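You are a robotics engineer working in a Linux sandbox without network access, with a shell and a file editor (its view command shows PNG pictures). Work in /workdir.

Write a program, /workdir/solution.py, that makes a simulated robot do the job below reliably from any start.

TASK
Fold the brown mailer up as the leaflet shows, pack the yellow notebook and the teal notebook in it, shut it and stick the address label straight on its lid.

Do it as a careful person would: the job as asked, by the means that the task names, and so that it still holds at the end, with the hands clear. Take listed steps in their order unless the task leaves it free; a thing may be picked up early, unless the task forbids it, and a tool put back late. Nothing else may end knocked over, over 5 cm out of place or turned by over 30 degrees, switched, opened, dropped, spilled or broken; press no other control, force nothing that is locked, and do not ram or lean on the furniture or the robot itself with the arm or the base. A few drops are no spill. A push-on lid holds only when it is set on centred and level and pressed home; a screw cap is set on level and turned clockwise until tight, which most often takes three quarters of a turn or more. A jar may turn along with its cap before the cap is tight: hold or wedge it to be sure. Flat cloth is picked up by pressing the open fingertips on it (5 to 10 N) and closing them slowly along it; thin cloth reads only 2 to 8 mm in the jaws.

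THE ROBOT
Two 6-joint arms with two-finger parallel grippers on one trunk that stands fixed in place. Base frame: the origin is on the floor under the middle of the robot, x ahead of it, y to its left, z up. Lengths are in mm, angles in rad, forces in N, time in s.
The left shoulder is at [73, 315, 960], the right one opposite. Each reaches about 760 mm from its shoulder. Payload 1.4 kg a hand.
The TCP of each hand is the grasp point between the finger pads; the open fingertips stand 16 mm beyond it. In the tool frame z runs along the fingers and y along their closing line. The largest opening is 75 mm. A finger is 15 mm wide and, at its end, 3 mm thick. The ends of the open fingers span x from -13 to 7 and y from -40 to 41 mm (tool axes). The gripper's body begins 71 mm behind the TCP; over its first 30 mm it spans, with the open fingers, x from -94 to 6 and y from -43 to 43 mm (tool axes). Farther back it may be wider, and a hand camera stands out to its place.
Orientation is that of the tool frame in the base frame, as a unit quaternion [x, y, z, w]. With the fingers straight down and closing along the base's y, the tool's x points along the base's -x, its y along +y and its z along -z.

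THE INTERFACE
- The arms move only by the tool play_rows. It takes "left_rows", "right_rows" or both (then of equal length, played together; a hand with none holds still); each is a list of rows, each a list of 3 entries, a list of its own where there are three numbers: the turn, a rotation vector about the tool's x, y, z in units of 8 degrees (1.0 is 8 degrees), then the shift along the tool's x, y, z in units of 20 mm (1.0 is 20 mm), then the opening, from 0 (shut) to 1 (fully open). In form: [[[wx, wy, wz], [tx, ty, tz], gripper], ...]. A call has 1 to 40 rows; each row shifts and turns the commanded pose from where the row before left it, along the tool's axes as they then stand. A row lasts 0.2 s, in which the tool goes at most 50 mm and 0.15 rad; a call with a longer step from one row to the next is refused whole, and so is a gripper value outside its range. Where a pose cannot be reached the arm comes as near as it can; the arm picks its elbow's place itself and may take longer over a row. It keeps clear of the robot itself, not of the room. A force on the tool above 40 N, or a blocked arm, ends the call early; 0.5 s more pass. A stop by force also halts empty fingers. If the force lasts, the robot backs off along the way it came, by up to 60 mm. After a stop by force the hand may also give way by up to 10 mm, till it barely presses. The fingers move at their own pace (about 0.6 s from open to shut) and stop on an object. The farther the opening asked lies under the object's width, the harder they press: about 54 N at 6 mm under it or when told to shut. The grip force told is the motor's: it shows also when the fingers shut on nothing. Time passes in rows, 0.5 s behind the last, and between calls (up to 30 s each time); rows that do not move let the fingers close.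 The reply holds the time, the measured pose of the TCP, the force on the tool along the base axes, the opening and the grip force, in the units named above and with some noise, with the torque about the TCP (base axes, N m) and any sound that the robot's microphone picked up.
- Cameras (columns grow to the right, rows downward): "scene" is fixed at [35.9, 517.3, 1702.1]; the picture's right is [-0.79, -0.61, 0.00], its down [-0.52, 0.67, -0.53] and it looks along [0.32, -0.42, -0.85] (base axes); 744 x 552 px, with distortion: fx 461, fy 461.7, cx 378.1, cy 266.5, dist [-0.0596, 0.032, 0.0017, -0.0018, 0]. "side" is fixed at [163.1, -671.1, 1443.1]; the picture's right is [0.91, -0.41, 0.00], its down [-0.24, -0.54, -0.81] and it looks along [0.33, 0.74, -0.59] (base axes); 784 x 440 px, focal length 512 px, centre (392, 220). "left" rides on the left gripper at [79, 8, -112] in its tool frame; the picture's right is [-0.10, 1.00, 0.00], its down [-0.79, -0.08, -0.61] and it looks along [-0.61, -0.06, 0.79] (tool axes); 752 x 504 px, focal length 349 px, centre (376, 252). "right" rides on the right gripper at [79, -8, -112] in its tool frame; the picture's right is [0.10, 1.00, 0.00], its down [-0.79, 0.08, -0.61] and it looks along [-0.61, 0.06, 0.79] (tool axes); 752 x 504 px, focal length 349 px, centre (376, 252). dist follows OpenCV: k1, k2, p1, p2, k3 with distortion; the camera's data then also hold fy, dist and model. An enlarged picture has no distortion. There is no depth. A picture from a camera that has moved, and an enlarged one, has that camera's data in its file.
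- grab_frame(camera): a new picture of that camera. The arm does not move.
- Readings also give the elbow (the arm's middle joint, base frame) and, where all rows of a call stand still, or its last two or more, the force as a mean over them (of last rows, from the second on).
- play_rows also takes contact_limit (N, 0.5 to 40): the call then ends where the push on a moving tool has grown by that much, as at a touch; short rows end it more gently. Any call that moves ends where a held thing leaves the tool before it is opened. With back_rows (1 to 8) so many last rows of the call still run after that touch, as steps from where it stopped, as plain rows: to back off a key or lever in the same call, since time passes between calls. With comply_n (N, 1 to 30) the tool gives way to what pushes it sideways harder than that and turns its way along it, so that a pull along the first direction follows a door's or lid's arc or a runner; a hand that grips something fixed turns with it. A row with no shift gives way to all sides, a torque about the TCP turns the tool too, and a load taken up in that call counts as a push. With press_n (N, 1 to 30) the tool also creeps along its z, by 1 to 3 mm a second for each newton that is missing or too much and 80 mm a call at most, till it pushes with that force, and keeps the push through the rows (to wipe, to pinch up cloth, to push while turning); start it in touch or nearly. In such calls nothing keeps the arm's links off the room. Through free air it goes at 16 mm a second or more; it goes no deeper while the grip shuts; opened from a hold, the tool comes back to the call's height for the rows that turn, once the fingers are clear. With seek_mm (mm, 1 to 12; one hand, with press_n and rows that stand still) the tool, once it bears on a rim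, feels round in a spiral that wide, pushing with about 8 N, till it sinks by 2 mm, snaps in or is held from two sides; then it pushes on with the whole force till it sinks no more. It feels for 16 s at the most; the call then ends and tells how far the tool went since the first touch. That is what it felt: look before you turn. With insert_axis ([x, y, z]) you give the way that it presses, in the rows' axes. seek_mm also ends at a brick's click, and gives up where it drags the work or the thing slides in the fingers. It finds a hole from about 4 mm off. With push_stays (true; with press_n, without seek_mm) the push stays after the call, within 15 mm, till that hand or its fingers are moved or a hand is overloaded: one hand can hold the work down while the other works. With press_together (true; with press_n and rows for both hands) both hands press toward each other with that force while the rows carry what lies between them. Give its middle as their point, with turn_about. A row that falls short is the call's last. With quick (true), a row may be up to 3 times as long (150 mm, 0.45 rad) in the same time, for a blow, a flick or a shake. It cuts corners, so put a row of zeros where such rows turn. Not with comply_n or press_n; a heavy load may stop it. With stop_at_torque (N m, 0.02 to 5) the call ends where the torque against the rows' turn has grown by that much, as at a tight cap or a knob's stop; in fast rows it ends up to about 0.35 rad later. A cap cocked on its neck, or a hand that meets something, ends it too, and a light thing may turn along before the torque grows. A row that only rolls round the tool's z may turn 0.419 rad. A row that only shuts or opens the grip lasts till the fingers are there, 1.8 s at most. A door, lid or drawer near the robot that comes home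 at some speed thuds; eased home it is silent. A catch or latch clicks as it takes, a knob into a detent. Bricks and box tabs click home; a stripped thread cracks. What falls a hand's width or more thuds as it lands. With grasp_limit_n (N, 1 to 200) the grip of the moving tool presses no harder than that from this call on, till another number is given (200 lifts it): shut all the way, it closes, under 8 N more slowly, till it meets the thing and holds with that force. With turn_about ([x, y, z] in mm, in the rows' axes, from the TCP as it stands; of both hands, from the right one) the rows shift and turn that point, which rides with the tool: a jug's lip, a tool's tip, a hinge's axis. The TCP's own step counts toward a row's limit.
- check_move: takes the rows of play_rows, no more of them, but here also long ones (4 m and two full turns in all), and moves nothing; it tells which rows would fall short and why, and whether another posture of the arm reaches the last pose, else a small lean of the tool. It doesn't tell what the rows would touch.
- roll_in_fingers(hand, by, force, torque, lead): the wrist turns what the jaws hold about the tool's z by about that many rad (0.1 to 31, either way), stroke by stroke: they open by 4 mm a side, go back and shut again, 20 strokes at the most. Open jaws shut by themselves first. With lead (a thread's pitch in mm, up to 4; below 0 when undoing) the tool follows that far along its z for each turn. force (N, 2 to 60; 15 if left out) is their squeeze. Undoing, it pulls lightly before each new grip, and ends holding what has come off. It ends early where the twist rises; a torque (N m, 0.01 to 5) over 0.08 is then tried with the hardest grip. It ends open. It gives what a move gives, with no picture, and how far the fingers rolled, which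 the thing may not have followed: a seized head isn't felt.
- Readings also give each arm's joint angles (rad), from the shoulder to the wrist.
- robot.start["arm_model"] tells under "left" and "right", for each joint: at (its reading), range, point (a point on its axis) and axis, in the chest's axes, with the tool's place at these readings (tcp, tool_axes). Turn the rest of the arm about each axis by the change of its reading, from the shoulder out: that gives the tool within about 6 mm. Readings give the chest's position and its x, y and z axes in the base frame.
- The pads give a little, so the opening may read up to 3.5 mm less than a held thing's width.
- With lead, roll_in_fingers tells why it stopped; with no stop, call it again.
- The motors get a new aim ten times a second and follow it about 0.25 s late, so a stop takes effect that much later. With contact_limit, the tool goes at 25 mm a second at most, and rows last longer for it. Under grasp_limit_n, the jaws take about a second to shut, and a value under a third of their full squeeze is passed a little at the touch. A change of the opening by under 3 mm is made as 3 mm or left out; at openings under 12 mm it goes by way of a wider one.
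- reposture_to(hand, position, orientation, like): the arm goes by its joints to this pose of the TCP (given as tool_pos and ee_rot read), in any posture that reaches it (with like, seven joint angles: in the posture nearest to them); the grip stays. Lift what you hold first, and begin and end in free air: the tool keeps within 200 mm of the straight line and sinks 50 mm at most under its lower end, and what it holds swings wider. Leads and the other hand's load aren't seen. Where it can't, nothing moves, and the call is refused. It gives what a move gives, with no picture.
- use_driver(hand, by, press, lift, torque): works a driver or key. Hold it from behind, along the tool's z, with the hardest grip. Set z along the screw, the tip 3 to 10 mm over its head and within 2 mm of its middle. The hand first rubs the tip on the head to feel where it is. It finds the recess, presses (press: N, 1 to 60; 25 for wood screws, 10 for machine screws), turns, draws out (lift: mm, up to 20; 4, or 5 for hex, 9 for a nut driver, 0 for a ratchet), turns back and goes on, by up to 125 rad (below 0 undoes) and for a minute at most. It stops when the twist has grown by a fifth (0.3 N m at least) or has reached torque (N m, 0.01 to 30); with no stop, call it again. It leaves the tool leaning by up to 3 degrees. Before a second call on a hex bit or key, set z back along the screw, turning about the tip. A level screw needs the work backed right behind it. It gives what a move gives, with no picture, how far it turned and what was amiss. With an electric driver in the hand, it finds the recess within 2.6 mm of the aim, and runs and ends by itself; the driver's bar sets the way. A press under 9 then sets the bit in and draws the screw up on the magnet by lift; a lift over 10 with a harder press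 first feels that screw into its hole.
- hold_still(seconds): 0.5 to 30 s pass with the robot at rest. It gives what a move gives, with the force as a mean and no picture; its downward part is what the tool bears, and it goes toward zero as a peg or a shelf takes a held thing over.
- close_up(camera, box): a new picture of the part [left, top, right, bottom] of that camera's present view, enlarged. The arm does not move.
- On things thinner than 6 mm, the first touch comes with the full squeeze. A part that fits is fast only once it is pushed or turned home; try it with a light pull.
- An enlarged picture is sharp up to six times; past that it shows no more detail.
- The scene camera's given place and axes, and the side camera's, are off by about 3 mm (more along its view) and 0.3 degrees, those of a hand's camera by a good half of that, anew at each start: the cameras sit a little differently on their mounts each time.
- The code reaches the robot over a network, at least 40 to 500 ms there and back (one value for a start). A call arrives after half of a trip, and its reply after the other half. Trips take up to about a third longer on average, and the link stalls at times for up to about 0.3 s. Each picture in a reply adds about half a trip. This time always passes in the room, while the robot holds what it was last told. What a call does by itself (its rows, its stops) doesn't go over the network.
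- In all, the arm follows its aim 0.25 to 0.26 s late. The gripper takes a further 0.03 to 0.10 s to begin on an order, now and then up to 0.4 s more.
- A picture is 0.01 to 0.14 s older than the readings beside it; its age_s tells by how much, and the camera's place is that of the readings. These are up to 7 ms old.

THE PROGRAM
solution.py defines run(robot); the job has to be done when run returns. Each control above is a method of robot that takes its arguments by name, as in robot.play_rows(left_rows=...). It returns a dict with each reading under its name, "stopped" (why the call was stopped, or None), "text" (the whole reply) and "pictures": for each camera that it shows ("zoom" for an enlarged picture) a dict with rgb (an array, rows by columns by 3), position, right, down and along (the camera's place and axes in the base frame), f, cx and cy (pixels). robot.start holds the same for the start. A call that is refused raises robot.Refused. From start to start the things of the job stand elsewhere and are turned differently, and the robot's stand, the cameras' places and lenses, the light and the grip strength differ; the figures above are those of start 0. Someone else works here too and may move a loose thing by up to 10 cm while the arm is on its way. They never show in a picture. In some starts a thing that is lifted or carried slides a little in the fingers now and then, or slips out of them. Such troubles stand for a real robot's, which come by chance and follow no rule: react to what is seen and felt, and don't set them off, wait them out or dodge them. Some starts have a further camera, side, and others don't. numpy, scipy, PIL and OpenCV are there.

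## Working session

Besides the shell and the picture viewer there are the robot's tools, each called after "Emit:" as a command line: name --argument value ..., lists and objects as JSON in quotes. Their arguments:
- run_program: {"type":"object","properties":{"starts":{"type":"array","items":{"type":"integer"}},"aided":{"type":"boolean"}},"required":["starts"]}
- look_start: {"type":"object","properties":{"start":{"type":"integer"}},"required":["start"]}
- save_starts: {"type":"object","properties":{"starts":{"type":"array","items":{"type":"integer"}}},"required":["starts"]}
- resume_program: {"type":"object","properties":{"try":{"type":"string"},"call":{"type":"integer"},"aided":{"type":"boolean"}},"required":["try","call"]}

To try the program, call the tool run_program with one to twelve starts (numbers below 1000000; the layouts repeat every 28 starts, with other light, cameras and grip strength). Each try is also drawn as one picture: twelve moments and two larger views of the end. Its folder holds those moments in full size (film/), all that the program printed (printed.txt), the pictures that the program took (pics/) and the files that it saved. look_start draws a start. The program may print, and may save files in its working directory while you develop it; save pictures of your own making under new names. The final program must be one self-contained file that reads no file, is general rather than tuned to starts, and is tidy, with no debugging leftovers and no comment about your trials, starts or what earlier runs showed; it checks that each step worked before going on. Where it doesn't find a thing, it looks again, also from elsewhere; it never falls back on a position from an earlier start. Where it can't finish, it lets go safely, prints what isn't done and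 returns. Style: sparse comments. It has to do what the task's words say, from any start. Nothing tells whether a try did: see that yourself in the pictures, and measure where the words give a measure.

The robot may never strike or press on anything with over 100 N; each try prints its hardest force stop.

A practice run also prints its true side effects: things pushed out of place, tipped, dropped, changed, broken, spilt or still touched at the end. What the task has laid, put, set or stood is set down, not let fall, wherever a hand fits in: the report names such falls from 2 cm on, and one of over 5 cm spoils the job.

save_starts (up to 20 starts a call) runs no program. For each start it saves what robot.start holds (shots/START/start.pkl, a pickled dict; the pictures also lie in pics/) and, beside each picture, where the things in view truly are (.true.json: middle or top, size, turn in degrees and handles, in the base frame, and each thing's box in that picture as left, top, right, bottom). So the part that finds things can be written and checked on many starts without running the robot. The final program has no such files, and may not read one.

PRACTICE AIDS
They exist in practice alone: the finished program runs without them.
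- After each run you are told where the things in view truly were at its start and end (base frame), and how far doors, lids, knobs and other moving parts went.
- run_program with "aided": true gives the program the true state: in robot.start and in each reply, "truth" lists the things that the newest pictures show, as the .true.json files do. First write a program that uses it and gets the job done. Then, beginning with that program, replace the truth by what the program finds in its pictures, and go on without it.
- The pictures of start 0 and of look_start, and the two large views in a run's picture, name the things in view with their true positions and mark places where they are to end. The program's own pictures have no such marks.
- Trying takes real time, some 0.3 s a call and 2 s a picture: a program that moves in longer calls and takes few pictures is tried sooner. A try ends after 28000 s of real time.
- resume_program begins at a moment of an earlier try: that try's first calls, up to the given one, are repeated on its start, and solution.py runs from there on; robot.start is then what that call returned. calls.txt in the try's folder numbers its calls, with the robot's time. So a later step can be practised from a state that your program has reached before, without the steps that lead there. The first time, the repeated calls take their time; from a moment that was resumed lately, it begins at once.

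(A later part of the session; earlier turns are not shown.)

```bash
cd /workdir && cat job.py
```

```text
SAG = pose(rot(-0.1 * X)) @ pose(None, 31 * Y)  # from the grip to the middle of the hanging label


class Job(Folder):
    """Packs, shuts and labels the folded mailer, and leads through all steps."""
    # The front fingertip's y and height, the hand's lean and its opening, as a notebook is let down along that finger.
    RUNGS = ((8, 54.5, 40, 14), (3.5, 53, 36, 30), (-15.5, 35.5, 24, 50), (-22, 23, 22, 58), (-26, 7, 20, 62), (-39, 7, 11, 62), (-39, 75, 11, 62))

    def __init__(self, robot):
        super().__init__(robot)
        self.packed, self.source, self.laid, self.labelled = [], None, False, False

    def face(self, *stations, shun=()):
        self.settle((0, -90, stations), shun=shun)

    def pack(self, colour):
        """Stands a notebook in the mailer and lowers it along the front finger."""
        rig, floor = self.rig, 1.5 + 8 * len(self.packed)
        side = 1 if self.holder[1, 3] > 0 else -1
        hand, arm = HANDS[side < 0], rig[HANDS[side < 0]]
        grip = lambda slant: at(tool(0, slant, 180), [0, 0, 23])
        leaning = lambda slant, y, rise: station(self.frame(side), pose(rot(X * np.radians(40)), [0, y, floor + 3 + rise]) @ up(47) @ grip(slant))
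        rung = lambda slant, y, z, lean, width: station(self.frame(side), at(rot(X * np.radians(lean)) @ tool(0, slant, 180), [0, y, floor + z], TIP - width / 2 * Y), width / 75)
        book = lambda: self.holder @ pose(rot(Z * np.pi * (self.holder[0, 0] < 0)), SLOTS[colour]) @ np.diag([1., side, 1, 1])
        taking = lambda slant, rise: station(up(rise) @ book(), grip(slant), 0.45)
        self.face(([hand], leaning(20, 45, 60)), ([hand], rung(20, *self.RUNGS[4])), shun=[rig.bodies(hand, taking(25, 0))[0][:16]])
        self.find_holder()
        self.stock(colour)
        card = self.card('floor')
        make = lambda slant: [(s, card) for s in (taking(slant, 105), taking(slant, 0), leaning(slant, 45, 60))] + [(rung(slant, *r), []) for r in self.RUNGS[2:6]]
        _, (slant,) = rig.either(make, [20], [25], [hand])
        self.stock()
        rig.travel(hand, *taking(slant, 50)[:2])
        rig.go(hand, taking(slant, 0), rest=2)
        rig.jaws(hand, 0, grasp_limit_n=40)
        self.note('gripped ' + self.told(colour), hand)  #DEV
        self.stock(colour)
        self.source = taking(slant, 0)[0]
        arm.load = [(BOOK, inv(self.source) @ self.holder @ pose(None, SLOTS[colour]))]
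        self.check_grip(hand)
        rig.go(hand, taking(slant, 30)[0], taking(slant, 105)[0], step=15)
        self.check_grip(hand)
        rig.travel(hand, leaning(slant, 45, 60)[0], 0)
        self.note('above ' + self.told(colour), hand)  #DEV
        self.check_grip(hand)
        rig.go(hand, leaning(slant, 50, 6), leaning(slant, 56, 0), rest=2)
        arm.load = []
        for r in self.RUNGS:
            rig.go(hand, rung(slant, *r), step=8, grasp_limit_n=200)
            self.note(f'rung {r[0]} ' + self.told(colour), hand)  #DEV
        self.waiting.remove(colour)
        marks = patch(colour, 1, np.linspace(-40, 40, 7), np.linspace(-5, 30, 5), floor + 8.5)
        seen = likeness([self.eyes.regard(hand, self.B, marks)], marks, self.B)
        print('packed', colour, seen)  #DEV
        if seen < 0.4:
            raise Stuck(f'the {colour} notebook does not show in the mailer')
        self.packed.append(colour)

    def check_grip(self, hand):
        if not 3.5 < self.rig[hand].width < 12:
            raise Stuck('the notebook is not in the fingers')

    def clasp(self, side, name, point, heading, opening, back=0, **angles):
        """The station with a panel between the jaws; heading is the fingers' direction in the flat blank."""
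        P = panel_poses(np.eye(4), {**self.seen_from(side), **angles})[name]
        way = rot(Z * np.radians(heading))
        return station(self.frame(side), P @ at(aim(way @ X, way @ Y), np.array([*point, 0]) - back * way @ X), opening)

    def pin(self, side, stations):
        """The hand from the other side presses on the notebooks."""
        hand = HANDS[side > 0]
        self.face(*[([hand], s) for s in stations()], ([other(hand)], self.press(side, 'lid')))
        self.rig.park(hand)
        card = self.card('floor', back=self.angles['back'])
        self.hold_down(other(hand), side, 'lid', [(self.rig.bodies(hand, s), card) for s in stations()])

    def twist(self, hand, name, way, most):
        """Takes a flap of the lid between the jaws and turns it in."""
        rig, start = self.rig, self.angles[name]
        rig.travel(hand, way(start, 0.6, 45)[0], 0.6)
        self.expect(**{name: (0, 0.54 * most, 80)})
        rig.go(hand, way(start, 0.6), rest=2)
        rig.jaws(hand, 0, grasp_limit_n=45)
        self.note('gripped', hand)  #DEV
        rig.go(hand, *[way(angle, 0) for angle in np.linspace(start, most, 9)], rest=12)
        self.note('twisted', hand)  #DEV
        rig.go(hand, *[way(angle, 0) for angle in np.linspace(most, 0.57 * most, 4)])
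        rig.jaws(hand, 0.35, grasp_limit_n=200)
        rig.go(hand, way(0.57 * most, 0.35, 45))

    def nip(self, side, name, crease, outward, heading, leans, length, gap, force, outcome):
        """Wipes a half-folded flap on toward the lid and squeezes it to a gap there, if one is given, so that it springs back less."""
        rig, hand, turn = self.rig, HANDS[side > 0], rot(Z * np.radians(heading))
        P = panel_poses(np.eye(4), self.angles)['lid']

        def way(ahead, high, push=0, behind=2.0, lean=leans[-1]):
            R = rot(X * np.radians(max(0, lean - self.angles['lid']))) @ P[:3, :3] @ aim(turn @ X, turn @ Y)
            T = at(R, apply(P, np.r_[crease, ahead] + (high + 3) * outward), TIP - (ahead + behind) / 2 * Y * np.sign(R[1, 1]))
            return station(self.frame(side), T, (ahead + behind) / 75, -push * force * np.round(P[:3, :3] @ outward))

        def arc(angle, push, behind):
            _, high, ahead = length * radial(angle)[0] - 12 * radial(max(angle, leans[0] + 7))[0]
            return way(ahead, high + 2, push, behind, np.interp(angle, [60, 105], leans))

        start = min(self.angles[name], 95)
        T, opening, _ = arc(start, 0, 14)
        self.approach(hand, pose(None, 22 * self.frame(side)[:3, :3] @ P[:3, :3] @ outward) @ T, opening)
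        self.expect(**{name: (30, outcome, 125)}, lid=tuple(self.angles['lid'] + np.array([-10, 0, 12])))
        for part in (np.linspace(start, 105, 7), (118, 130, 142)):
            pushes = [min(1, (angle - start) / 15, 1.05 * radial(angle)[0][2] + (angle < 90)) for angle in part]
            rig.go(hand, *[arc(angle, push, np.interp(angle, [90, 105, 120], [14, 7, 2])) for angle, push in zip(part, pushes)], step=5, turn=0.08)
            self.note('arc', hand)  #DEV
            if rig[hand].width > 75 * rig[hand].grip + 9:
                raise Stuck('the flap has slipped off the fingertip')
        if gap is None:
            rig.wait(1.5)
            return rig.go(hand, arc(120, 0.4, 2), arc(100, 0, 9), arc(72, 0, 14), up(40) @ arc(72, 0, 14)[0], step=7)
        rig.go(hand, way(19, 4 - length, 0.45), way(19, -length, 0.2), step=4, rest=1)
        self.note('wiped', hand)  #DEV
        rig.go(hand, way(gap, -length, 0.1), step=2, grasp_limit_n=35)
        rig.wait(9)
        self.note('nipped', hand)  #DEV
        rig.go(hand, way(length + 9, -length + 4, 0, 4), step=4, grasp_limit_n=200)
        rig.go(hand, way(length + 9, 25, 0, 8))

    def fold_wing(self, side):
        hand, name = HANDS[side > 0], 'wing' + 'LR'[side > 0]
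        way = lambda angle, *rest: self.clasp(side, 'wingR', (110, 192), 226, *rest, wingR=angle)
        self.pin(side, lambda: [way(112, 0), way(0, 0.6, 45)])
        if self.angles[name] < 45:
            self.twist(hand, name, way, 112)
            self.look([hand])
        if self.angles[name] >= 40:
            self.nip(side, name, (87.3, 182), X, 214, (0, 0), 39, 19, 4.5, 90)
        self.lift(other(hand), 70)

    def fold_tuck(self):
        way = lambda angle, *rest: self.clasp(1, 'tuck', (25, 255), 232, *rest, tuck=angle, lid=np.interp(angle, [0, 50, 88], [self.angles['lid'], 7, -7]))
        self.pin(1, lambda: [way(88, 0), way(60, 0)])
        self.twist('right', 'tuck', way, 88)
        self.expect(lid=tuple(self.angles['lid'] + np.array([-12, -2, 8])))
        self.lift('left', 70)

    def nip_tuck(self):
        self.face(*[(['right'], self.clasp(1, 'tuck', (10, 255), 232, 0.5, tuck=angle)) for angle in (10, 60)])
        self.rig.park('left')
        self.nip(1, 'tuck', (10, 232), Y, 232, (60, 12), 43, None, 6, 77)

    def shut_way(self, lid, tuck, force=0, lean=None):
        """Two fingertips astride the lid's front crease, on the tuck flap and on the lid; with a lean, the hand is turned about the one on the lid."""
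        P, half = panel_poses(np.eye(4), {**self.angles, 'lid': lid, 'tuck': tuck}), np.radians(90 - tuck / 2)
        depth = np.interp(tuck, [95, 120], [28, 22]) if lean is None else 22
        gap = 2 * depth * np.sin(half) + 3 * np.cos(half)
        tip, middle = (apply(P['tuck'], [5, 232 + depth, -1.5]), gap / 2) if lean is None else (apply(P['lid'], [5, 232 - depth, -1.5]), -gap / 2)
        lean = max(lid - np.degrees(half), np.interp(lid, [5, 25], [10, 0])) if lean is None else lean
        T = standing(tool(180, np.interp(lid, [10, 45, 70], [38, 24, 10]), 0), middle * Y, gap / 75)
        return station(self.B, pose(rot(X * np.radians(lean)), tip) @ T, gap / 75, -force * Z)

    def shut(self):
        """Bears straight down on the lid, which doesn't push the mailer away, and pinches the tuck flap in until it is behind the front wall."""
        rig, hand, way, arm = self.rig, 'right', self.shut_way, self.rig['right']
        self.face(*[([hand], way(*moment)) for moment in ((5, 80, 3), (45, 90, 3), (77, 128, 3), (91, 91, 10, -10))])
        rig.park('left')
        start, tuck = self.angles['lid'], min(self.angles['tuck'], 110)
        self.approach(hand, up(30) @ way(start, tuck)[0], way(start, tuck)[1])
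        self.expect(lid=(0, 90, 95))
        rig.go(hand, way(start, tuck), way(start, tuck, 3.5), step=8)
        pinch = np.clip(start + 10, 44, 66)
        for part in np.array_split(np.linspace(start, pinch, 10)[1:], 3):
            rig.go(hand, *[way(lid, np.interp(lid, [start, start + 15], [tuck, max(tuck, 90)]), 3.5) for lid in part], step=6, rest=1)
            self.note(f'lid {part[-1]:.0f}', hand)  #DEV
        for part in np.array_split(np.linspace(0, 1, 7)[1:], 3):
            rig.go(hand, *[way(pinch, max(tuck, 90 + 38 * s), 3.5 - s) for s in part], step=3, turn=0.04, rest=1)
            self.note(f"pinch {rig.reply[hand + '_grasp_force']}", hand)  #DEV
        if rig.reply[hand + '_grasp_force'] < 0.8:
            raise Stuck('the tuck flap has slipped out of the fingers')
        for part in np.array_split(np.linspace(pinch, 76, 7)[1:], 3):
            rig.go(hand, *[way(lid, 128, 2) for lid in part], step=5, turn=0.05, rest=1)
            self.note(f"lid {part[-1]:.0f} {rig.reply[hand + '_grasp_force']}", hand)  #DEV
        for moment in ((77, 119, 2.5, 38), (78, 111, 3, 25), (80, 100, 3.5, 10), (86, 91, 4, -5), (91, 91, 5, -10)):
            rig.go(hand, way(*moment), step=5, turn=0.07, rest=1)
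            self.note(f'free {moment[0]} {moment[3]}', hand)  #DEV
        if (arm.bent() - arm.goal)[2, 3] < 18:
            rig.go(hand, way(91, 91, 11, -10))
            rig.wait(8)
            self.note('pressed', hand)  #DEV
        T = arm.true()
        rig.go(hand, (T, None, 0 * Z), up(15) @ T, up(70) @ T, step=6)

    def on_lid(self):
        return self.B @ pose(None, [0, 1.75, 49.5])

    def laying(self, grip, lay, height, back=0.0):
        """The tool pose that holds the label's near end over its place while the far end lies on the lid."""
        slide = 73.5 - np.sqrt(73.5 ** 2 - min(height, 73.5 * np.sin(np.radians(lay + 5))) ** 2)
        return self.on_lid() @ pose(rot(-X * np.radians(lay)), [0, slide - back - 31, height]) @ grip

    def take_label(self, hand):
        """Takes the label by its overhang and peels it off; returns the grip on it and the slope at which to lay it."""
        rig, found = self.rig, []
        grip = lambda slant, camera: at(rot(Z * np.radians(slant)) @ aim(Y, camera * X), 0 * Z)
        taking = lambda G, pitch, bend, shift=0 * Z: self.feeder @ pose(None, np.add([0, bend, 73.5], shift)) @ pose(rot(-X * np.radians(pitch))) @ pose(None, (-31 - bend) * Y) @ G
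        mate = rig.bodies(other(hand), (rig.home(other(hand)), 1, 0 * Z))
        for camera in (-rig[hand].s, rig[hand].s):
            def make(pitch, slant, lay):
                G = grip(slant, camera)
                poses = [(taking(G, pitch, -31), 0.48), (taking(G, pitch, -31) @ up(-30), 0.48), (taking(G, pitch, -18, [0, -25, 45]), 0)]
                poses += [(self.laying(G, lay, *place), 0) for place in ((6, 0), (75, 0), (10, 30))]
                return [((T, opening, 0 * Z), mate, []) for T, opening in poses]

            found.append((*rig.fit(hand, make, [36, 15 * rig[hand].s, 33], [24, 30, 20]), camera))
            if found[-1][0] > 5:
                break
        mark, (pitch, slant, lay), camera = max(found, key=lambda option: option[0])
        if mark == -np.inf:
            raise Stuck('there is no room to take the label')
        G = grip(slant, camera)
        rig.park(other(hand))
        rig.travel(hand, taking(G, pitch, -31) @ up(-30), 0.48, rest=3)
        view = self.eyes.shoot(hand)
        for edge in (4, 1.5):
            seen, self.feeder = polish([view], label_marks(edge), self.feeder, (edge / 2, edge / 4), 0.5)
        self.found('label near', self.feeder, [seen])  #DEV
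        if seen < 0.15:
            self.feeder[2, 3] = TABLE + 1.5
            raise Stuck('the label is not where it was')
        rig.go(hand, taking(G, pitch, -31), step=8, rest=2)
        rig.go(hand, (taking(G, pitch, -18), 0.1), step=2, grasp_limit_n=25)
        rig.jaws(hand, 0)
        self.note('gripped ' + self.told_label(), hand)  #DEV
        self.source = taking(G, pitch, -18)
        rig.go(hand, *[taking(G, pitch, -18, shift) for shift in ([0, -8, 18], [0, -16, 42], [0, -21, 68])], step=5, rest=1)
        self.note('peeled ' + self.told_label(), hand)  #DEV
        rig[hand].load = [(LABEL, inv(G) @ pose(None, 31 * Y))]
        return G, lay

    def measure_grip(self, hand, G):
        """The grip on the label as the other hand's camera sees it, against the lid."""
        arm = self.rig[hand]
        load, arm.load, T = arm.load, [], arm.true() @ inv(G) @ SAG
        self.rig.things['label'] = [(LABEL, T)]
        try:
            view = self.eyes.regard(other(hand), T, label_marks(3, 1.5), (), T[2, :3], 0.98)
        finally:
            arm.load = load
            del self.rig.things['label']
        for edge in (8, 4, 1.5):
            seen, T = polish([view], label_marks(edge, 1.5, 'white'), T, (edge / 2, edge / 4))
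        self.found('label held', T, [seen])  #DEV
        if seen < 0.35:
            raise Stuck('the label is not in the fingers')
        return SAG @ inv(T) @ arm.goal

    def label(self):
        rig = self.rig
        hand = HANDS[int(self.feeder[1, 3] < 0)]
        side, helper = -rig[hand].s, other(hand)
        pressing = lambda force: lambda x: station(self.on_lid() @ np.diag([side, 1., 1, 1]), standing(tool(*x[2:]), [*x[:2], 0]), 0, -force * Z)
        self.face(([helper], pressing(6)([-5, 18, 0, 25, 300])), ([hand], (self.laying(at(aim(Y, side * X), 0 * Z), 40, 6), 0, 0 * Z)))
        self.find_feeder()
        G, lay = self.take_label(hand)
        rig.travel(hand, self.laying(G, lay, 73.5 * np.sin(np.radians(lay + 5)) + 22), 0, rest=3, pace=0.6)
        self.note('above ' + self.told_label(), hand)  #DEV
        G = self.measure_grip(hand, G)
        way = lambda height, back=0, opening=0: (self.laying(G, lay, height, back), opening, 0 * Z)
        mates = [(rig.bodies(hand, s), []) for s in (way(5), way(70), way(12, 0, 0.25), way(12, 35, 0.25))]
        self.hold(helper, pressing(7), [-62, 15, 0, 30, 300], [12, 27, 60, 20, 70], mates)
        self.expect(lid=(20, 90, 95))
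        rig[hand].load = []
        for height in (55, 35, 20, 5):
            rig.go(hand, way(height), step=5, rest=1)
            self.note(f'down {height} ' + self.told_label(), hand)  #DEV
        self.lift(helper, 12)
        self.hold(helper, pressing(6), [-5, 20, 0, 28, 300], [10, 10, 60, 18, 70], mates[:1] + mates[2:])
        rig.go(hand, way(9, 0, 0.2), rest=3, grasp_limit_n=200)
        rig.go(hand, way(9, 35, 0.2), step=3, rest=1)
        self.note('let go ' + self.told_label(), hand, helper)  #DEV
        self.laid = True
        self.lift(helper, 30)

    def smooth_label(self):
        """Dabs the label down row by row, since wiping would drag the mailer along, and checks where it is."""
        rig = self.rig
        way = lambda lean, y, rise=0, force=0: station(self.on_lid(), standing(tool(90, lean, 270), [0, y, rise], 0.45), 0.45, -force * Z)
        self.face(*[(HANDS, way(15, y, 0, 6)) for y in (36, -36)])
        hand, (lean,) = rig.either(lambda lean: [(way(lean, y, 0, 6), []) for y in (36, -36)], [15], [25])
        self.approach(hand, *way(lean, 36, 20)[:2])
        rig.go(hand, *[way(lean, y, *moment) for y in np.linspace(36, -36, 8) for moment in ((6, 0), (0, 0), (0, 7), (0, 7), (0, 0), (6, 0))], step=8)
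        self.note('dabbed ' + self.told_label(), hand)  #DEV
        self.lift(hand)
        T = self.on_lid()
        view = self.eyes.regard(hand, T, label_marks(3, 1.5))
        for edge in (10, 5, 1.5):
            seen, T = polish([view], label_marks(edge, 1.5, 'white'), T, (edge / 2, edge / 4))
        off = inv(self.on_lid()) @ T
        self.found('label stuck', T, [seen, *off[:2, 3], np.degrees(yaw_of(off))])  #DEV
        self.labelled = seen > 0.5
        if self.labelled and (np.hypot(*off[:2, 3]) > 12 or abs(yaw_of(off)) > 0.14):
            print('Not done well: the label is off the middle of the lid, or askew.')

    def let_go(self):
        """After a mishap: puts back what a hand holds, opens the fingers and lifts both hands."""
        rig = self.rig
        for hand, arm in rig.arms.items():
            with contextlib.suppress(Stuck):
                if arm.load and (arm.width > 3.5 or arm.load[0][0] is LABEL):
                    if np.linalg.norm((arm.true() - self.source)[:3, 3]) > 20:
                        rig.travel(hand, up(105) @ self.source)
                    rig.go(hand, self.source, step=8)
            arm.load, arm.tip = [], TIP
            with contextlib.suppress(Stuck):
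                rig.go(hand, (arm.true(), min(1, max(arm.grip, arm.width / 75 + 0.2)), 0 * Z), rest=2, grasp_limit_n=200)
                if arm.true()[2, 3] < TABLE + 210:
                    self.lift(hand, 70)
        if self.holder is not None:
            self.stock()

    def step(self, what, done, move, *numbers):
        """Makes a move, looks at what came of it, and makes it again until it has worked."""
        for attempt in range(5):
            if done():
                return
            self.wary = not attempt
            self.begin(what, attempt)  #DEV
            try:
                move(*numbers)
            except Stuck as trouble:
                print(f'Trying again to {what}: {trouble}.')
                self.let_go()
            with contextlib.suppress(Stuck):
                self.rig.clear()
            if self.rig.floor == TABLE:
                self.look()
        if not done():
            raise Stuck(f'could not {what}')

    def steps(self):
        past = lambda name, angle: lambda: self.angles[name] > angle or self.angles['lid'] > 60
        yield 'find the things', lambda: self.rig.floor == TABLE, self.survey
        yield 'lift the front wall', past('front', 12), self.pry_front
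        yield 'fold the back wall', past('back', 76), self.fold_back
        yield 'fold the front wall', past('front', 76), self.fold_front
        for side in (1, -1):
            yield 'fold a side wall', lambda: 'LR'[side > 0] in self.locked, self.fold_side, side
        for colour in SLOTS:
            yield f'pack the {colour} notebook', lambda: colour not in self.waiting, self.pack, colour
        for side in (-1, 1):
            yield 'fold a wing of the lid', past('wing' + 'LR'[side > 0], 85), self.fold_wing, side
        yield 'bend the tuck flap', past('tuck', 35), self.fold_tuck
        yield 'fold the tuck flap', past('tuck', 66), self.nip_tuck
        yield 'shut the lid', self.closed, self.shut
        yield 'stick the label on', lambda: self.laid, self.label
        yield 'shut the lid', self.closed, self.shut
        yield 'smooth the label down', lambda: self.labelled, self.smooth_label
        yield 'shut the lid', self.closed, self.shut


def run(robot):
    job = Job(robot)
    try:
        for step in job.steps():
            job.step(*step)
    except (Stuck, robot.Refused) as trouble:
        print(f'Not done, nor what comes after it: {trouble}.')
        job.let_go()
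    with contextlib.suppress(Stuck):
        job.rig.clear()
```

```bash
cd /workdir && cat track.py sight.py
```

```text
NAMES = list(PANELS)
CORNER = np.array([-215.0, -125.0])


def _chart():
    """The number of the panel at each half millimetre of the flat blank."""
    chart = np.full((840, 860), 255, np.uint8)
    for i, (*_, outline) in enumerate(PANELS.values()):
        cv2.fillPoly(chart, [np.int32((outline[:, :2] - CORNER) * 32 - 8)], i, shift=4)
    return chart


CHART = _chart()


def charted(P, chart=CHART):
    ij = np.clip((P[..., :2] - CORNER) * 2, 0, [859, 839]).astype(int)
    return chart[ij[..., 1], ij[..., 0]]


def _rims(step=5.0):
    """Points on the cut edges and creases: panel, place, outward direction, and whether it is a crease."""
    rows = []
    for i, (parent, point, axis, outline) in enumerate(PANELS.values()):
        for a, b in zip(outline, np.roll(outline, -1, 0)):
            n, out = max(1, round(np.linalg.norm(b - a) / step)), np.cross(unit(b - a), Z)
            for p in a + (b - a) * (np.arange(n)[:, None] + 0.5) / n:
                if charted(p + out) == 255 and not (abs(p[0]) > 198 and abs(abs(p[1]) - 33) < 14):
                    rows.append([i, *p, *out, 0])
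                elif parent and np.linalg.norm(np.cross(p - point, axis)) < 0.1:
                    rows += [[i, *p, *out, s] for s in (1, -1)]
    rows = np.array(rows)
    return rows[:, 0].astype(int), rows[:, 1:4], rows[:, 4:7], rows[:, 7]


def _lineage():
    """Which panels each crease carries."""
    carries = np.eye(len(NAMES), dtype=bool)
    for i, (parent, *_) in enumerate(PANELS.values()):
        if parent:
            carries[:, i] |= carries[:, NAMES.index(parent)]
    return carries


RIM_PANEL, RIM, RIM_OUT, RIM_CREASE = _rims()
CARRIES = _lineage()
# Per point: its panel, place and direction across; in the picture its place and a millimetre across and along; half the width of its line.
Edges = collections.namedtuple('Edges', 'panel Q across uv step run half')


def stacked(B, angles):
    return np.array(list(panel_poses(B, angles).values()))


def dot(a, b):
    return np.einsum('...i,...i->...', a, b)


def first_hit(poses, eye, P):
    """How far before each point the ray from the eye meets card (mm); -inf if it meets none."""
    R = poses[:, :3, :3]
    start, ways = np.einsum('kji,kj->ki', R, eye - poses[:, :3, 3])[:, None], (P - eye) @ R
    t = -start[..., 2] / np.where(np.abs(ways[..., 2]) < 1e-6, 1e-6, ways[..., 2])
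    met = (charted(start + t[..., None] * ways) == np.arange(len(R))[:, None]) & (t > 0)
    return (1 - np.where(met, t, np.inf).min(0)) * np.linalg.norm(P - eye, axis=1)


def shown_edges(view, T, poses, panels):
    """The card's edges in a view. A cut face shows as a dark line; elsewhere the card's colour ends."""
    keep = panels[RIM_PANEL]
    panel, crease, eye = RIM_PANEL[keep], RIM_CREASE[keep], T[:3, 3]
    R = poses[panel, :3, :3]
    P, out, normal = np.einsum('nij,nj->ni', R, RIM[keep]) + poses[panel, :3, 3], np.einsum('nij,nj->ni', R, RIM_OUT[keep]), R[:, :, 2]
    along = np.cross(normal, out)
    across = np.cross(along, P - eye)
    slant = np.linalg.norm(across, axis=1) / np.linalg.norm(P - eye, axis=1)
    across *= (np.where(crease != 0, crease, np.where(dot(across, out) < 0, -1, 1)) / np.linalg.norm(across, axis=1))[:, None]
    half = 1.5 * np.where(crease != 0, 1, np.abs(dot(normal, across)))
    facing = (crease == 0) & (dot(eye - P, out) > 0)
    lined = facing & (half * view.f[0] / np.linalg.norm(P - eye, axis=1) > 1.2)
    Q = P + np.where(facing, 0, half)[:, None] * across
    near = P + np.where(crease != 0, 1.5 * across.T, 1.5 * normal.T * np.sign(dot(eye - P, normal))).T
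    own, inside, beyond = first_hit(poses, eye, np.vstack([near, near - 3 * across, P + (half[:, None] + 2.5) * across])).reshape(3, -1)
    uv = view.project(Q, T)
    seen = (own < 2) & (beyond < 2) & (slant > 0.35) & (lined | (inside > -np.inf) & (beyond == -np.inf))
    seen &= view.inside(uv, 4) & view.clear(uv) & ((Q - eye) @ T[:3, 2] > 60)
    step, run = (view.project(Q + way, T) - uv for way in (across, along))
    return Edges(*(column[seen] for column in (panel, Q, across, uv, step, run, lined * half)))


def contrasts(view, edges, reach):
    """Where each edge point shows best nearby (mm across), and with what contrast."""
    scale = np.linalg.norm(edges.step, axis=1)[:, None, None]
    t = np.linspace(-reach, reach, 2 * int(min(reach * 2, 14)) + 1)
    line, way = edges.uv[:, None] + t[:, None] * edges.step[:, None], edges.step[:, None] / scale
    half = way * np.maximum(1.1, scale * max(0.8, t[1] - t[0]))
    before = sample(view.warm, line - half)
    fall, level = (before - sample(view.warm, line + half)) * (before < 150), np.abs(before) + 25
    grey, wide, lined = view.brightness(), way * (scale * edges.half[:, None, None] + 0.7), edges.half[:, None] > 0
    darkest = lambda uv: np.min([sample(grey, uv + k * edges.run[:, None]) for k in (-2.4, 0, 2.4)], 0)
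    sides = np.minimum(darkest(line - wide), darkest(line + wide))
    fall, level = np.where(lined, sides - darkest(line), fall) * view.clear(line), np.where(lined, sides + 15, level)
    k, i = np.arange(len(line)), np.argmax(fall * (1 - 0.5 * (t / reach) ** 2), 1).clip(1, len(t) - 2)
    a, b, c = fall[k, i - 1], fall[k, i], fall[k, i + 1]
    return t[i] + np.clip((a - c) / np.minimum(a - 2 * b + c, -1e-6) / 2, -1, 1) * (t[1] - t[0]), b / level[k, i]


def rates(poses, panel, Q, across):
    """How edge points move across with the mailer's x, y and turn and with each crease (per mm or degree)."""
    points = np.array([apply(T, 0 * Z if p[1] is None else p[1]) for T, p in zip(poses, PANELS.values())])
    axes = np.array([T[:3, :3] @ (Z if p[2] is None else p[2]) for T, p in zip(poses, PANELS.values())])
    turns = dot(np.cross(axes, Q[:, None] - points), across[:, None]) * CARRIES[:, panel].T
    return np.c_[across[:, :2], np.radians(turns)]


def system(view, poses, edges):
    """The rates of edge points with the state and with the camera's turn and shift, and their noise."""
    camera = -np.c_[np.cross(edges.Q - view.T[:3, 3], edges.across), edges.across]
    return rates(poses, *edges[:3]), camera, np.hypot(0.6, 0.5 / np.linalg.norm(edges.step, axis=1))


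class Tracker:
    """Fits the mailer's place and creases to the edges in some views. The state is x, y, yaw and the creases, in mm and degrees."""
    WOBBLE = np.array([0.003] * 3 + [0.8] * 3)

    def __init__(self, views, state, sigma, covered=()):
        self.views, self.mean, self.sigma, self.state = views, state.copy(), sigma, state.copy()
        self.nudges, self.spread = np.zeros((len(views), 6)), np.diag(sigma ** 2)
        self.panels = np.array([name not in covered for name in NAMES])

    @staticmethod
    def pack(B, angles):
        return np.r_[B[:2, 3], np.degrees(yaw_of(B)), [angles[name] for name in NAMES[1:]]]

    @staticmethod
    def unpack(state):
        return flat_pose(*state[:2], np.radians(state[2])), dict(zip(NAMES[1:], state[3:]))

    def edges(self, state, panels=True):
        poses = stacked(*self.unpack(state))
        for k, view in enumerate(self.views):
            T = pose(rot(self.nudges[k, :3]) @ view.T[:3, :3], view.T[:3, 3] + self.nudges[k, 3:])
            found = shown_edges(view, T, poses, self.panels & panels)
            if len(found[0]):
                yield k, view, poses, found

    def foresee(self, view):
        """How many edge points a further view would show, and the variances of the state with it."""
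        poses = stacked(*self.unpack(self.state))
        *parts, noise = system(view, poses, shown_edges(view, view.T, poses, self.panels))
        J, n = np.hstack(parts) / (3 * noise[:, None]), len(self.state)
        H = J.T @ J + np.diag(np.r_[np.zeros(n), self.WOBBLE ** -2.0])
        H[:n, :n] += np.linalg.inv(self.spread)
        return len(noise), np.diag(np.linalg.inv(H))[:n]

    def fit(self, reaches, panels=True):
        """Leaves the covariance of the state, and per panel the edge points looked for and found."""
        n = len(self.state)
        prior = np.r_[self.sigma, np.tile(self.WOBBLE, len(self.views))] ** -2.0
        for reach in reaches:
            rows, misses, noises = [np.zeros((0, len(prior)))], [[]], [[]]
            self.sought, self.found = np.zeros((2, len(NAMES)))
            for k, view, poses, edges in self.edges(self.state, panels):
                miss, share = contrasts(view, edges, reach)
                J, ok = np.zeros((len(miss), len(prior))), share > 0.13
                J[:, :n], J[:, n + 6 * k:n + 6 * k + 6], noise = system(view, poses, edges)
                rows, misses, noises = rows + [J[ok]], misses + [miss[ok]], noises + [noise[ok]]
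                self.sought += np.bincount(edges.panel, minlength=len(NAMES))
                self.found += np.bincount(edges.panel[ok & (np.abs(miss) < 1.8 * noise)], minlength=len(NAMES))
            J, miss, noise = np.vstack(rows), np.concatenate(misses), np.concatenate(noises)
            off, change = np.r_[self.state - self.mean, self.nudges.ravel()], np.zeros(len(prior))
            for width in (0.7 * reach, 0.5 * reach, 0.35 * reach, 0.35 * reach):
                weight = 0.25 / noise ** 2 / (1 + ((miss - J @ change) / np.maximum(width, 1.5 * noise)) ** 2) ** 2
                H = J.T @ (J * weight[:, None]) + np.diag(prior)
                change = np.linalg.solve(H, J.T @ (weight * miss) - prior * off)
            self.state += change[:n]
            self.nudges += change[n:].reshape(-1, 6)
        self.spread = np.linalg.inv(H)[:n, :n]

    def agreement(self, state, panels):
        """Edge points found less those missed, plus the card-coloured area that the state explains."""
        total, poses = 0.0, stacked(*self.unpack(state))
        for _, view, _, edges in self.edges(state, panels):
            total += (np.clip(contrasts(view, edges, 2.0)[1] / 0.3, 0, 1) - 0.45).sum()
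        for view in self.views:
            seen = view.shows('card')[::4, ::4]
            mask = np.zeros(seen.shape, np.uint8)
            for T, (*_, outline) in zip(poses, PANELS.values()):
                cv2.fillPoly(mask, [np.int32(np.clip(view.project(apply(T, outline)), -3000, 3000) * 4)], 1, shift=4)
            total += (mask * seen).sum() * (4 * np.linalg.norm(poses[0, :3, 3] - view.T[:3, 3]) / view.f[0]) ** 2 / 80
        return total

    def search(self, ranges):
        """Fits the panels that have stayed, then tries each loose crease over its range."""
        loose = [i for i, name in enumerate(NAMES) if name in ranges]
        self.fit((16, 10, 6, 4, 3), ~CARRIES[loose].any(0))
        for i in loose:
            later = [j for j in loose if j > i]
            panels = CARRIES[i] & ~CARRIES[later].any(0)
            length = max(np.linalg.norm(np.cross(RIM[panels[RIM_PANEL]] - PANELS[NAMES[i]][1], PANELS[NAMES[i]][2]), axis=1))
            tries = np.tile(self.state, (int(np.radians(np.ptp(ranges[NAMES[i]])) * length / 3.5) + 2, 1))
            tries[:, i + 2] = np.linspace(*ranges[NAMES[i]], len(tries))
            self.state = max(tries, key=lambda s: self.agreement(s, panels) - 0.5 * ((s[i + 2] - self.mean[i + 2]) / self.sigma[i + 2]) ** 2)
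            self.fit((4,), ~CARRIES[later].any(0))
        self.fit((6, 4, 3, 2.5, 2.5))
        return self.found.sum() / (self.sought.sum() + 20)


def plane(z, x=(-100, 1100), y=(-700, 700), mm=4.0):
    xs, ys = np.meshgrid(np.arange(*x, mm), np.arange(*y, mm))
    return np.stack([xs, ys, np.full(xs.shape, z)], -1)


def flat_pose(x, y, yaw):
    return pose(rot(Z * yaw), [x, y, TABLE + 1.5])


def yaw_of(T):
    return np.arctan2(T[1, 0], T[0, 0])


def patch(colour, sign, xs, ys, zs):
    """Marks: points above the table at which a colour is to show (sign 1) or not to show (-1)."""
    return [(colour, sign, np.array([(x, y, z - 1.5) for x in np.atleast_1d(xs) for y in np.atleast_1d(ys) for z in np.atleast_1d(zs)], float))]


SLOTS = {'teal': np.array([0, -28, 53.5]), 'yellow': np.array([0, 28, 53.5])}


def book_marks(colour, y=0.0, edge=4):
    xs, zs, ends = np.linspace(edge - 73, 73 - edge, 13), (44, 60, 76, 92), np.array([-73 - edge, 73 + edge])
    return patch(colour, 1, xs, y, zs) + patch(colour, -1, ends, y, zs) + patch(colour, -1, xs, y, 104 + edge) + patch(colour, -1, xs, [y - 14, y + 14], 124)


def flat_book_marks(colour, z):
    xs, ys = np.linspace(-68, 68, 12), np.linspace(-38, 38, 7)
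    return patch(colour, 1, xs, ys, z) + patch(colour, -1, [-79, 79], ys, z) + patch(colour, -1, xs, [-53, 53], z)


def label_marks(edge=3.0, z=75, ground='bright'):
    xs, ys, both = np.linspace(-26, 26, 14), np.linspace(-5, 38, 12), np.array([-1, 1])
    rim = patch(ground, 1, (30 - edge) * both, ys, z) + patch(ground, 1, xs, 42.5 - edge, z)
    return rim + patch(ground, -1, (30 + edge) * both, ys, z) + patch(ground, -1, xs, 42.5 + edge, z)


FEEDER_MARKS = (label_marks(4) + patch('bright', 1, [-26, 26], np.linspace(-38, -10, 8), 75) + patch('bright', 1, np.linspace(-20, 20, 6), np.linspace(-12, 30, 6), 75)
                + patch('bright', -1, [-48, 48], np.linspace(0, 88, 8), 75) + patch('bright', -1, np.linspace(-40, 40, 6), [65, 85], 75))


def mailer_marks(angles):
    poses = stacked(np.eye(4), angles)
    inner = plane(0, (-200, 204), (-108, 276), 12).reshape(-1, 3)
    inner = inner[charted(inner) < 255]
    rim = np.flatnonzero(RIM_CREASE == 0)[::2]
    moved = lambda panel, P: np.einsum('nij,nj->ni', poses[panel, :3, :3], P) + poses[panel, :3, 3]
    return [('card', 1, moved(charted(inner), inner)), ('card', -1, moved(RIM_PANEL[rim], RIM[rim] + 10 * RIM_OUT[rim]))]


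def likeness(views, marks, T):
    """How well marks at a pose match: 1 for each view in which all do."""
    total = 0.0
    for view in views:
        cover = 4 * np.sign(apply(inv(T), view.T[:3, 3])[1]) * Y  # a notebook shows the side that faces the camera
        total += sum(sign * sample(view.shows(colour), view.project(apply(T, P + cover * (colour in SLOTS)))).sum() for colour, sign, P in marks)
    return total / sum(len(P) for *_, P in marks)


def polish(views, marks, T, steps=(4, 2, 1), lift=0.0):
    """Climbs to the best likeness by turning and shifting in the marks' plane, and out of it with lift."""
    best, moves = likeness(views, marks, T), np.diag([0.02, 1, 1, lift])
    for step in steps:
        for _ in range(8):
            tries = [T @ pose(rot(Z * d[0]), d[1:]) for d in step * np.r_[moves, -moves]]
            score, k = max((likeness(views, marks, tried), k) for k, tried in enumerate(tries))
            if score <= best:
                break
            best, T = score, tries[k]
    return best, T


def locate(views, marks, yaws, around=(450, 0), span=(240, 620)):
    """The best pose on the table within the arms' reach for marks, with its likeness; yaws are in degrees."""
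    n, layers = int(max(np.hypot(*P[:, :2].T).max() for *_, P in marks) / 4) + 2, {}
    box = [(c - s - 4 * n, c + s + 4 * n + 1) for c, s in zip(around, np.broadcast_to(span, 2))]
    for colour, sign, P in marks:
        for level in np.unique(P[:, 2] // 16):
            layers.setdefault((colour, level), []).extend((*p, sign) for p in P[P[:, 2] // 16 == level])
    maps = []
    for (colour, _), rows in layers.items():
        rows = np.array(rows)
        grid = plane(TABLE + 1.5 + rows[:, 2].mean(), *box)
        maps.append((rows, cv2.blur(sum(sample(view.shows(colour), view.project(grid)) for view in views), (2, 2), anchor=(0, 0))))
    best = (-np.inf, None)
    for yaw in np.radians(yaws):
        score = 0
        for rows, seen in maps:
            shape, ij = np.zeros((2 * n + 1, 2 * n + 1), np.float32), ((rows[:, :3] @ rot(Z * yaw).T)[:, :2] / 4 + n).astype(int)
            np.add.at(shape, (ij[:, 1], ij[:, 0]), rows[:, 3])
            score = score + cv2.matchTemplate(seen, shape, cv2.TM_CCORR)
        i, j = np.unravel_index(score.argmax(), score.shape)
        if score[i, j] > best[0]:
            best = (score[i, j], flat_pose(*grid[i + n, j + n, :2], yaw))
    return polish(views, marks, best[1])


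def table_edge(views):
    """The x at which the table begins, from the views that don't show its front."""
    grid, votes = plane(TABLE, (150, 420), (-320, 320), 3), 0
    for view in views:
        seen = sample(view.shows('bright'), view.project(grid))
        steps = np.minimum(seen[:, 3:], -seen[:, :-3]).clip(0).sum(0)
        votes = votes + steps * np.where(view.T[0, 3] > grid[0, 3:, 0] - 30, 1, 0.2)
    return grid[0, np.argmax(np.convolve(votes, [1, 2, 1], 'same')), 0] + 4.5


def across(view, P, along, out, T=None):
    """Picture positions of edge points, with the edges' normals there that point to the side of out."""
    uv = view.project(P, T)
    t = view.project(P + along, T) - uv
    n = np.c_[t[:, 1], -t[:, 0]] / np.maximum(np.linalg.norm(t, axis=1, keepdims=True), 1e-6)
    return uv, n * np.where(((view.project(P + out, T) - uv) * n).sum(1, keepdims=True) < 0, -1, 1)


def match_outline(view, B, T, reach):
    """The flat blank's outline in a view: model points, where they show, and the normals."""
    out = FLAT_OUT @ B[:3, :3].T
    uv, n = across(view, apply(B, FLAT), np.cross(Z, out), out, T)
    shift, ok = find_edges(view, view.warm, uv, n, reach, 5 if view.f[0] < 600 else 3)
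    ok &= view.inside(uv, 3)
    return FLAT[ok], (uv + shift[:, None] * n)[ok], n[ok]


def align(view, B, reaches):
    """Matches the outline while the camera is let go where the picture says."""
    T = view.T
    for reach in reaches:
        P, seen, n = match = match_outline(view, B, T, reach)
        if len(P) < 30:
            return None
        miss = lambda d: ((view.project(apply(B, P), nudge(T, d)) - seen) * n).sum(1)
        d, _ = solve(miss, np.zeros(6), [1e-4] * 3 + [0.05] * 3, (np.zeros(6), [0.03] * 3 + [6] * 3), max(reach / 2, 1))
        good = (np.abs(miss(d)) < 1.2).sum()
        T = nudge(T, d)
    return match if good > max(60, 0.7 * len(P)) else None


class Eyes:
    """Takes pictures with true camera poses, and learns those poses from the flat blank."""

    def __init__(self, rig):
        self.rig, self.robot = rig, rig.robot
        self.whole = {c: View(p) for c, p in rig.robot.start['pictures'].items()}
        self.offsets = {c: np.eye(4) for c in self.whole if c not in HANDS}

    def shoot(self, camera, around=None, size=260.0):
        """A new view; of a fixed camera enlarged about a point, if one is given."""
        whole = self.whole[camera]
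        if around is not None and camera not in HANDS:
            T = self.offsets[camera] @ whole.T
            half = np.minimum(max(size * whole.f[0] / np.linalg.norm(around - T[:3, 3]), 60) * np.array([1, 0.8]), [whole.w / 2, whole.h / 2])
            uv = np.clip(whole.project(around, T), half, [whole.w, whole.h] - half)
            view = View(self.robot.close_up(camera=camera, box=[int(v) for v in np.r_[uv - half, uv + half]])['pictures']['zoom'], whole.gain)
        else:
            view = View(self.robot.grab_frame(camera=camera)['pictures'][camera])
        return self.mount(view, camera)

    def preview(self, camera, q=None):
        """A view without its picture: where the camera would be and what the robot would hide."""
        return self.mount(copy.copy(self.whole[camera]), camera, q)

    def mount(self, view, camera, q=None):
        rig = self.rig
        view.camera, view.told = camera, view.T
        if camera in HANDS:
            view.q = rig[camera].loaded() if q is None else q + rig[camera].sag(q)
        self.place(view)
        own = [] if camera not in HANDS else rig.body(camera, q, rig[camera].width / 75 if q is None else 0)
        view.hide(own[:9] + own[20:] + [part for h in HANDS if h != camera for part in rig.body(h, opening=rig[h].width / 75)])
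        return view

    def place(self, view):
        view.T = self.rig[view.camera].camera(view.q) if view.camera in HANDS else self.offsets[view.camera] @ view.told

    def look_pose(self, hand, target, direction, distance, turn):
        """The tool pose from which the free part of the hand's picture shows the target."""
        R = aim(direction, [np.cos(turn), np.sin(turn), 0]) @ rot(Y * 0.33)
        return pose(R, target - unit(direction) * distance - R @ self.rig[hand].mount[:3, 3])

    def outlooks(self, hand, target, count, distances, slant=0.9):
        """Free poses, with their joint angles, from which the hand's camera shows a target."""
        rig, arm, found = self.rig, self.rig[hand], []
        around = rig.around(hand)
        for _ in range(60 * count):
            way = np.r_[RANDOM.uniform(-slant, slant, 2), -1]
            T = self.look_pose(hand, target + RANDOM.uniform(-30, 30, 3) * [1, 1, 0], way, RANDOM.uniform(*distances), RANDOM.uniform(0, 2 * np.pi))
            if T[0, 3] < 570 and abs(T[1, 3]) < 470 and arm.slack(T) > 0.15 and rig.room(hand, arm.joints_for(T), 0, around) >= 25:
                found.append((arm.joints_for(T), T))
                if len(found) == count:
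                    break
        return found

    def peek(self, hands, target, worth, views=(), distances=(220, 380)):
        """Takes a picture from where it is worth the most, and not from the direction of the views; worth judges a preview."""
        rig, options = self.rig, []
        for h in hands:
            for q, T in [(None, None)] + self.outlooks(h, target, 50 // len(hands), distances, 1.2):
                view = self.preview(h, q)
                known = max([0.8] + [unit(view.T[:3, 3] - target) @ unit(v.T[:3, 3] - target) for v in views])
                options.append((worth(view) - 8 * known - (0 if q is None else 0.15 + 0.05 * np.abs(q - rig[h].q).sum()), h, T))
        for _, hand, T in sorted(options, key=lambda option: -option[0]):
            if T is None:
                break
            with contextlib.suppress(Stuck):
                rig.travel(hand, T, 0, rest=3)
                break
        return self.shoot(hand)

    def regard(self, hand, T, marks, views=(), normal=Z, square=0.85):
        """A picture of marks at a pose; square is the cosine to their normal that is enough."""
        P = apply(T, np.vstack([P for *_, P in marks]))

        def worth(view):
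            way = view.T[:3, 3] - P.mean(0)
            return view.share(P) * (6 - 5 * max(square - abs(unit(way) @ T[:3, :3] @ normal), 0) - np.linalg.norm(way) / 300)

        return self.peek([hand], P.mean(0), worth, views, (190, 380))

    def scan(self, hand, views=()):
        """A picture of the hand's half of the table."""
        P = plane(TABLE + 60, (280, 660), (-180, 181), 45).reshape(-1, 3) + 320 * self.rig[hand].s * Y
        return self.peek([hand], P.mean(0), lambda view: 6 * view.share(P), views, (340, 480))

    def tour(self, hand, target, count):
        """Poses that show the target from postures as different as can be."""
        found, chosen = self.outlooks(hand, target, 70, (270, 400)), [(self.rig[hand].q, None)]
        for _ in range(min(count, len(found))):
            chosen.append(max(found, key=lambda f: min(np.linalg.norm((f[0] - c[0]) * [2, 2, 2, 1, 1, 0.7]) for c in chosen)))
        order, left = chosen[:1], chosen[1:]
        while left:
            order.append(left.pop(int(np.argmin([np.abs(c[0] - order[-1][0]).sum() for c in left]))))
        return [T for _, T in order[1:]]

    def fit_arm(self, hand, B, matches):
        arm = self.rig[hand]
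        miss = lambda e: np.concatenate([((v.project(apply(B, P), arm.camera(v.q, e)) - seen) * n).sum(1) for v, (P, seen, n) in matches])
        for scale in (30, 6, 2):
            arm.errors, _ = solve(miss, arm.errors, arm.SIGMA * 1e-3, (np.zeros(18), arm.SIGMA), scale)

    def fit_all(self, B, matches):
        """Both arms' errors, the fixed cameras and the blank's pose together."""
        rig, cameras = self.rig, list(self.offsets)

        def unpack(x):
            moves = {c: nudge(self.whole[c].T, x[39 + 6 * i:45 + 6 * i]) @ inv(self.whole[c].T) for i, c in enumerate(cameras)}
            return flat_pose(*x[36:39]), dict(zip(HANDS, (x[:18], x[18:36]))), moves

        def miss(x):
            B, errors, moves = unpack(x)
            at = lambda v: rig[v.camera].camera(v.q, errors[v.camera]) if v.camera in HANDS else moves[v.camera] @ v.told
            return np.concatenate([((v.project(apply(B, P), at(v)) - seen) * n).sum(1) for v, (P, seen, n) in matches])

        sigma = np.r_[Arm.SIGMA, Arm.SIGMA, 100, 100, 1, ([0.006] * 3 + [3, 3, 6]) * len(cameras)]
        mean = np.r_[np.zeros(36), B[:2, 3], yaw_of(B), np.zeros(6 * len(cameras))]
        x = np.r_[rig['left'].errors, rig['right'].errors, mean[36:]]
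        for scale in (12, 3):
            x, _ = solve(miss, x, sigma * 1e-3, (mean, sigma), scale)
        B, errors, self.offsets = unpack(x)
        for h in HANDS:
            rig[h].errors, rig[h].goal = errors[h], None
        return B

    def find_blank(self):
        """The flat blank's rough pose, and the views that showed it."""
        self.rig.clear()
        views = [self.shoot(c) for c in self.whole]
        for k in range(4):
            for T in self.tour(HANDS[k % 2], np.array([440, 0, TABLE]), min(k, 1)):
                self.rig.travel(HANDS[k % 2], T, 0, rest=3)
                views.append(self.shoot(HANDS[k % 2]))
                self.rig.park(HANDS[k % 2])
            score, B = locate(views, mailer_marks({}), np.arange(0, 360, 4), (450, 50), (250, 400))
            print('blank', score, B[:2, 3])  #DEV
            if score > 0.9:
                return B
        raise Stuck('the flat mailer is not in sight')

    def calibrate(self):
        """Returns the blank's pose and the views taken."""
        rig, B = self.rig, self.find_blank()
        middle, views, matches = apply(B, [0, 50, 0]), [], []
        for h in HANDS:
            mine = []
            for T in self.tour(h, middle, 9):
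                for c in self.offsets:
                    shown = self.preview(c).share(apply(B, FLAT))
                    if shown > max([0.4] + [v.shown + 0.2 for v in views if v.camera == c]):
                        views.append(self.shoot(c, middle, 310))
                        views[-1].shown = shown
                        matches.append((views[-1], align(views[-1], B, (24, 16, 10, 6, 4, 3))))
                        print('cal', c, round(shown, 2), matches[-1][1] and len(matches[-1][1][0]))  #DEV
                rig.travel(h, T, 0, rest=3)
                views.append(self.shoot(h))
                match = align(views[-1], B, (40, 30, 20, 12, 8, 5, 3, 2)[2 * (len(mine) > 2):])
                if match:
                    mine.append((views[-1], match))
                    self.fit_arm(h, B, mine)
            print('cal', h, [len(m[1][0]) for m in mine])  #DEV
            if len(mine) < 5:
                raise Stuck(f'the {h} camera does not show the mailer well enough')
            matches += mine
            rig.park(h)
        matches = [m for m in matches if m[1]]
        self.offsets = {c: T for c, T in self.offsets.items() if any(v.camera == c for v, _ in matches)}
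        views = [v for v in views if v.camera in (*HANDS, *self.offsets)]
        for _ in range(2):
            B = self.fit_all(B, matches)
            for view in views:
                self.place(view)
            misses = np.array([np.median(np.abs(((v.project(apply(B, P)) - seen) * n).sum(1))) for v, (P, seen, n) in matches if len(P)])
            matches = [(v, match_outline(v, B, v.T, 3)) for v in views]
        print('cal', B[:2, 3], np.degrees(yaw_of(B)), np.round(misses, 2).tolist())  #DEV
        if np.mean(misses > 1.2) > 0.2:
            raise Stuck('the pictures of the mailer do not agree')
        return B, views
```

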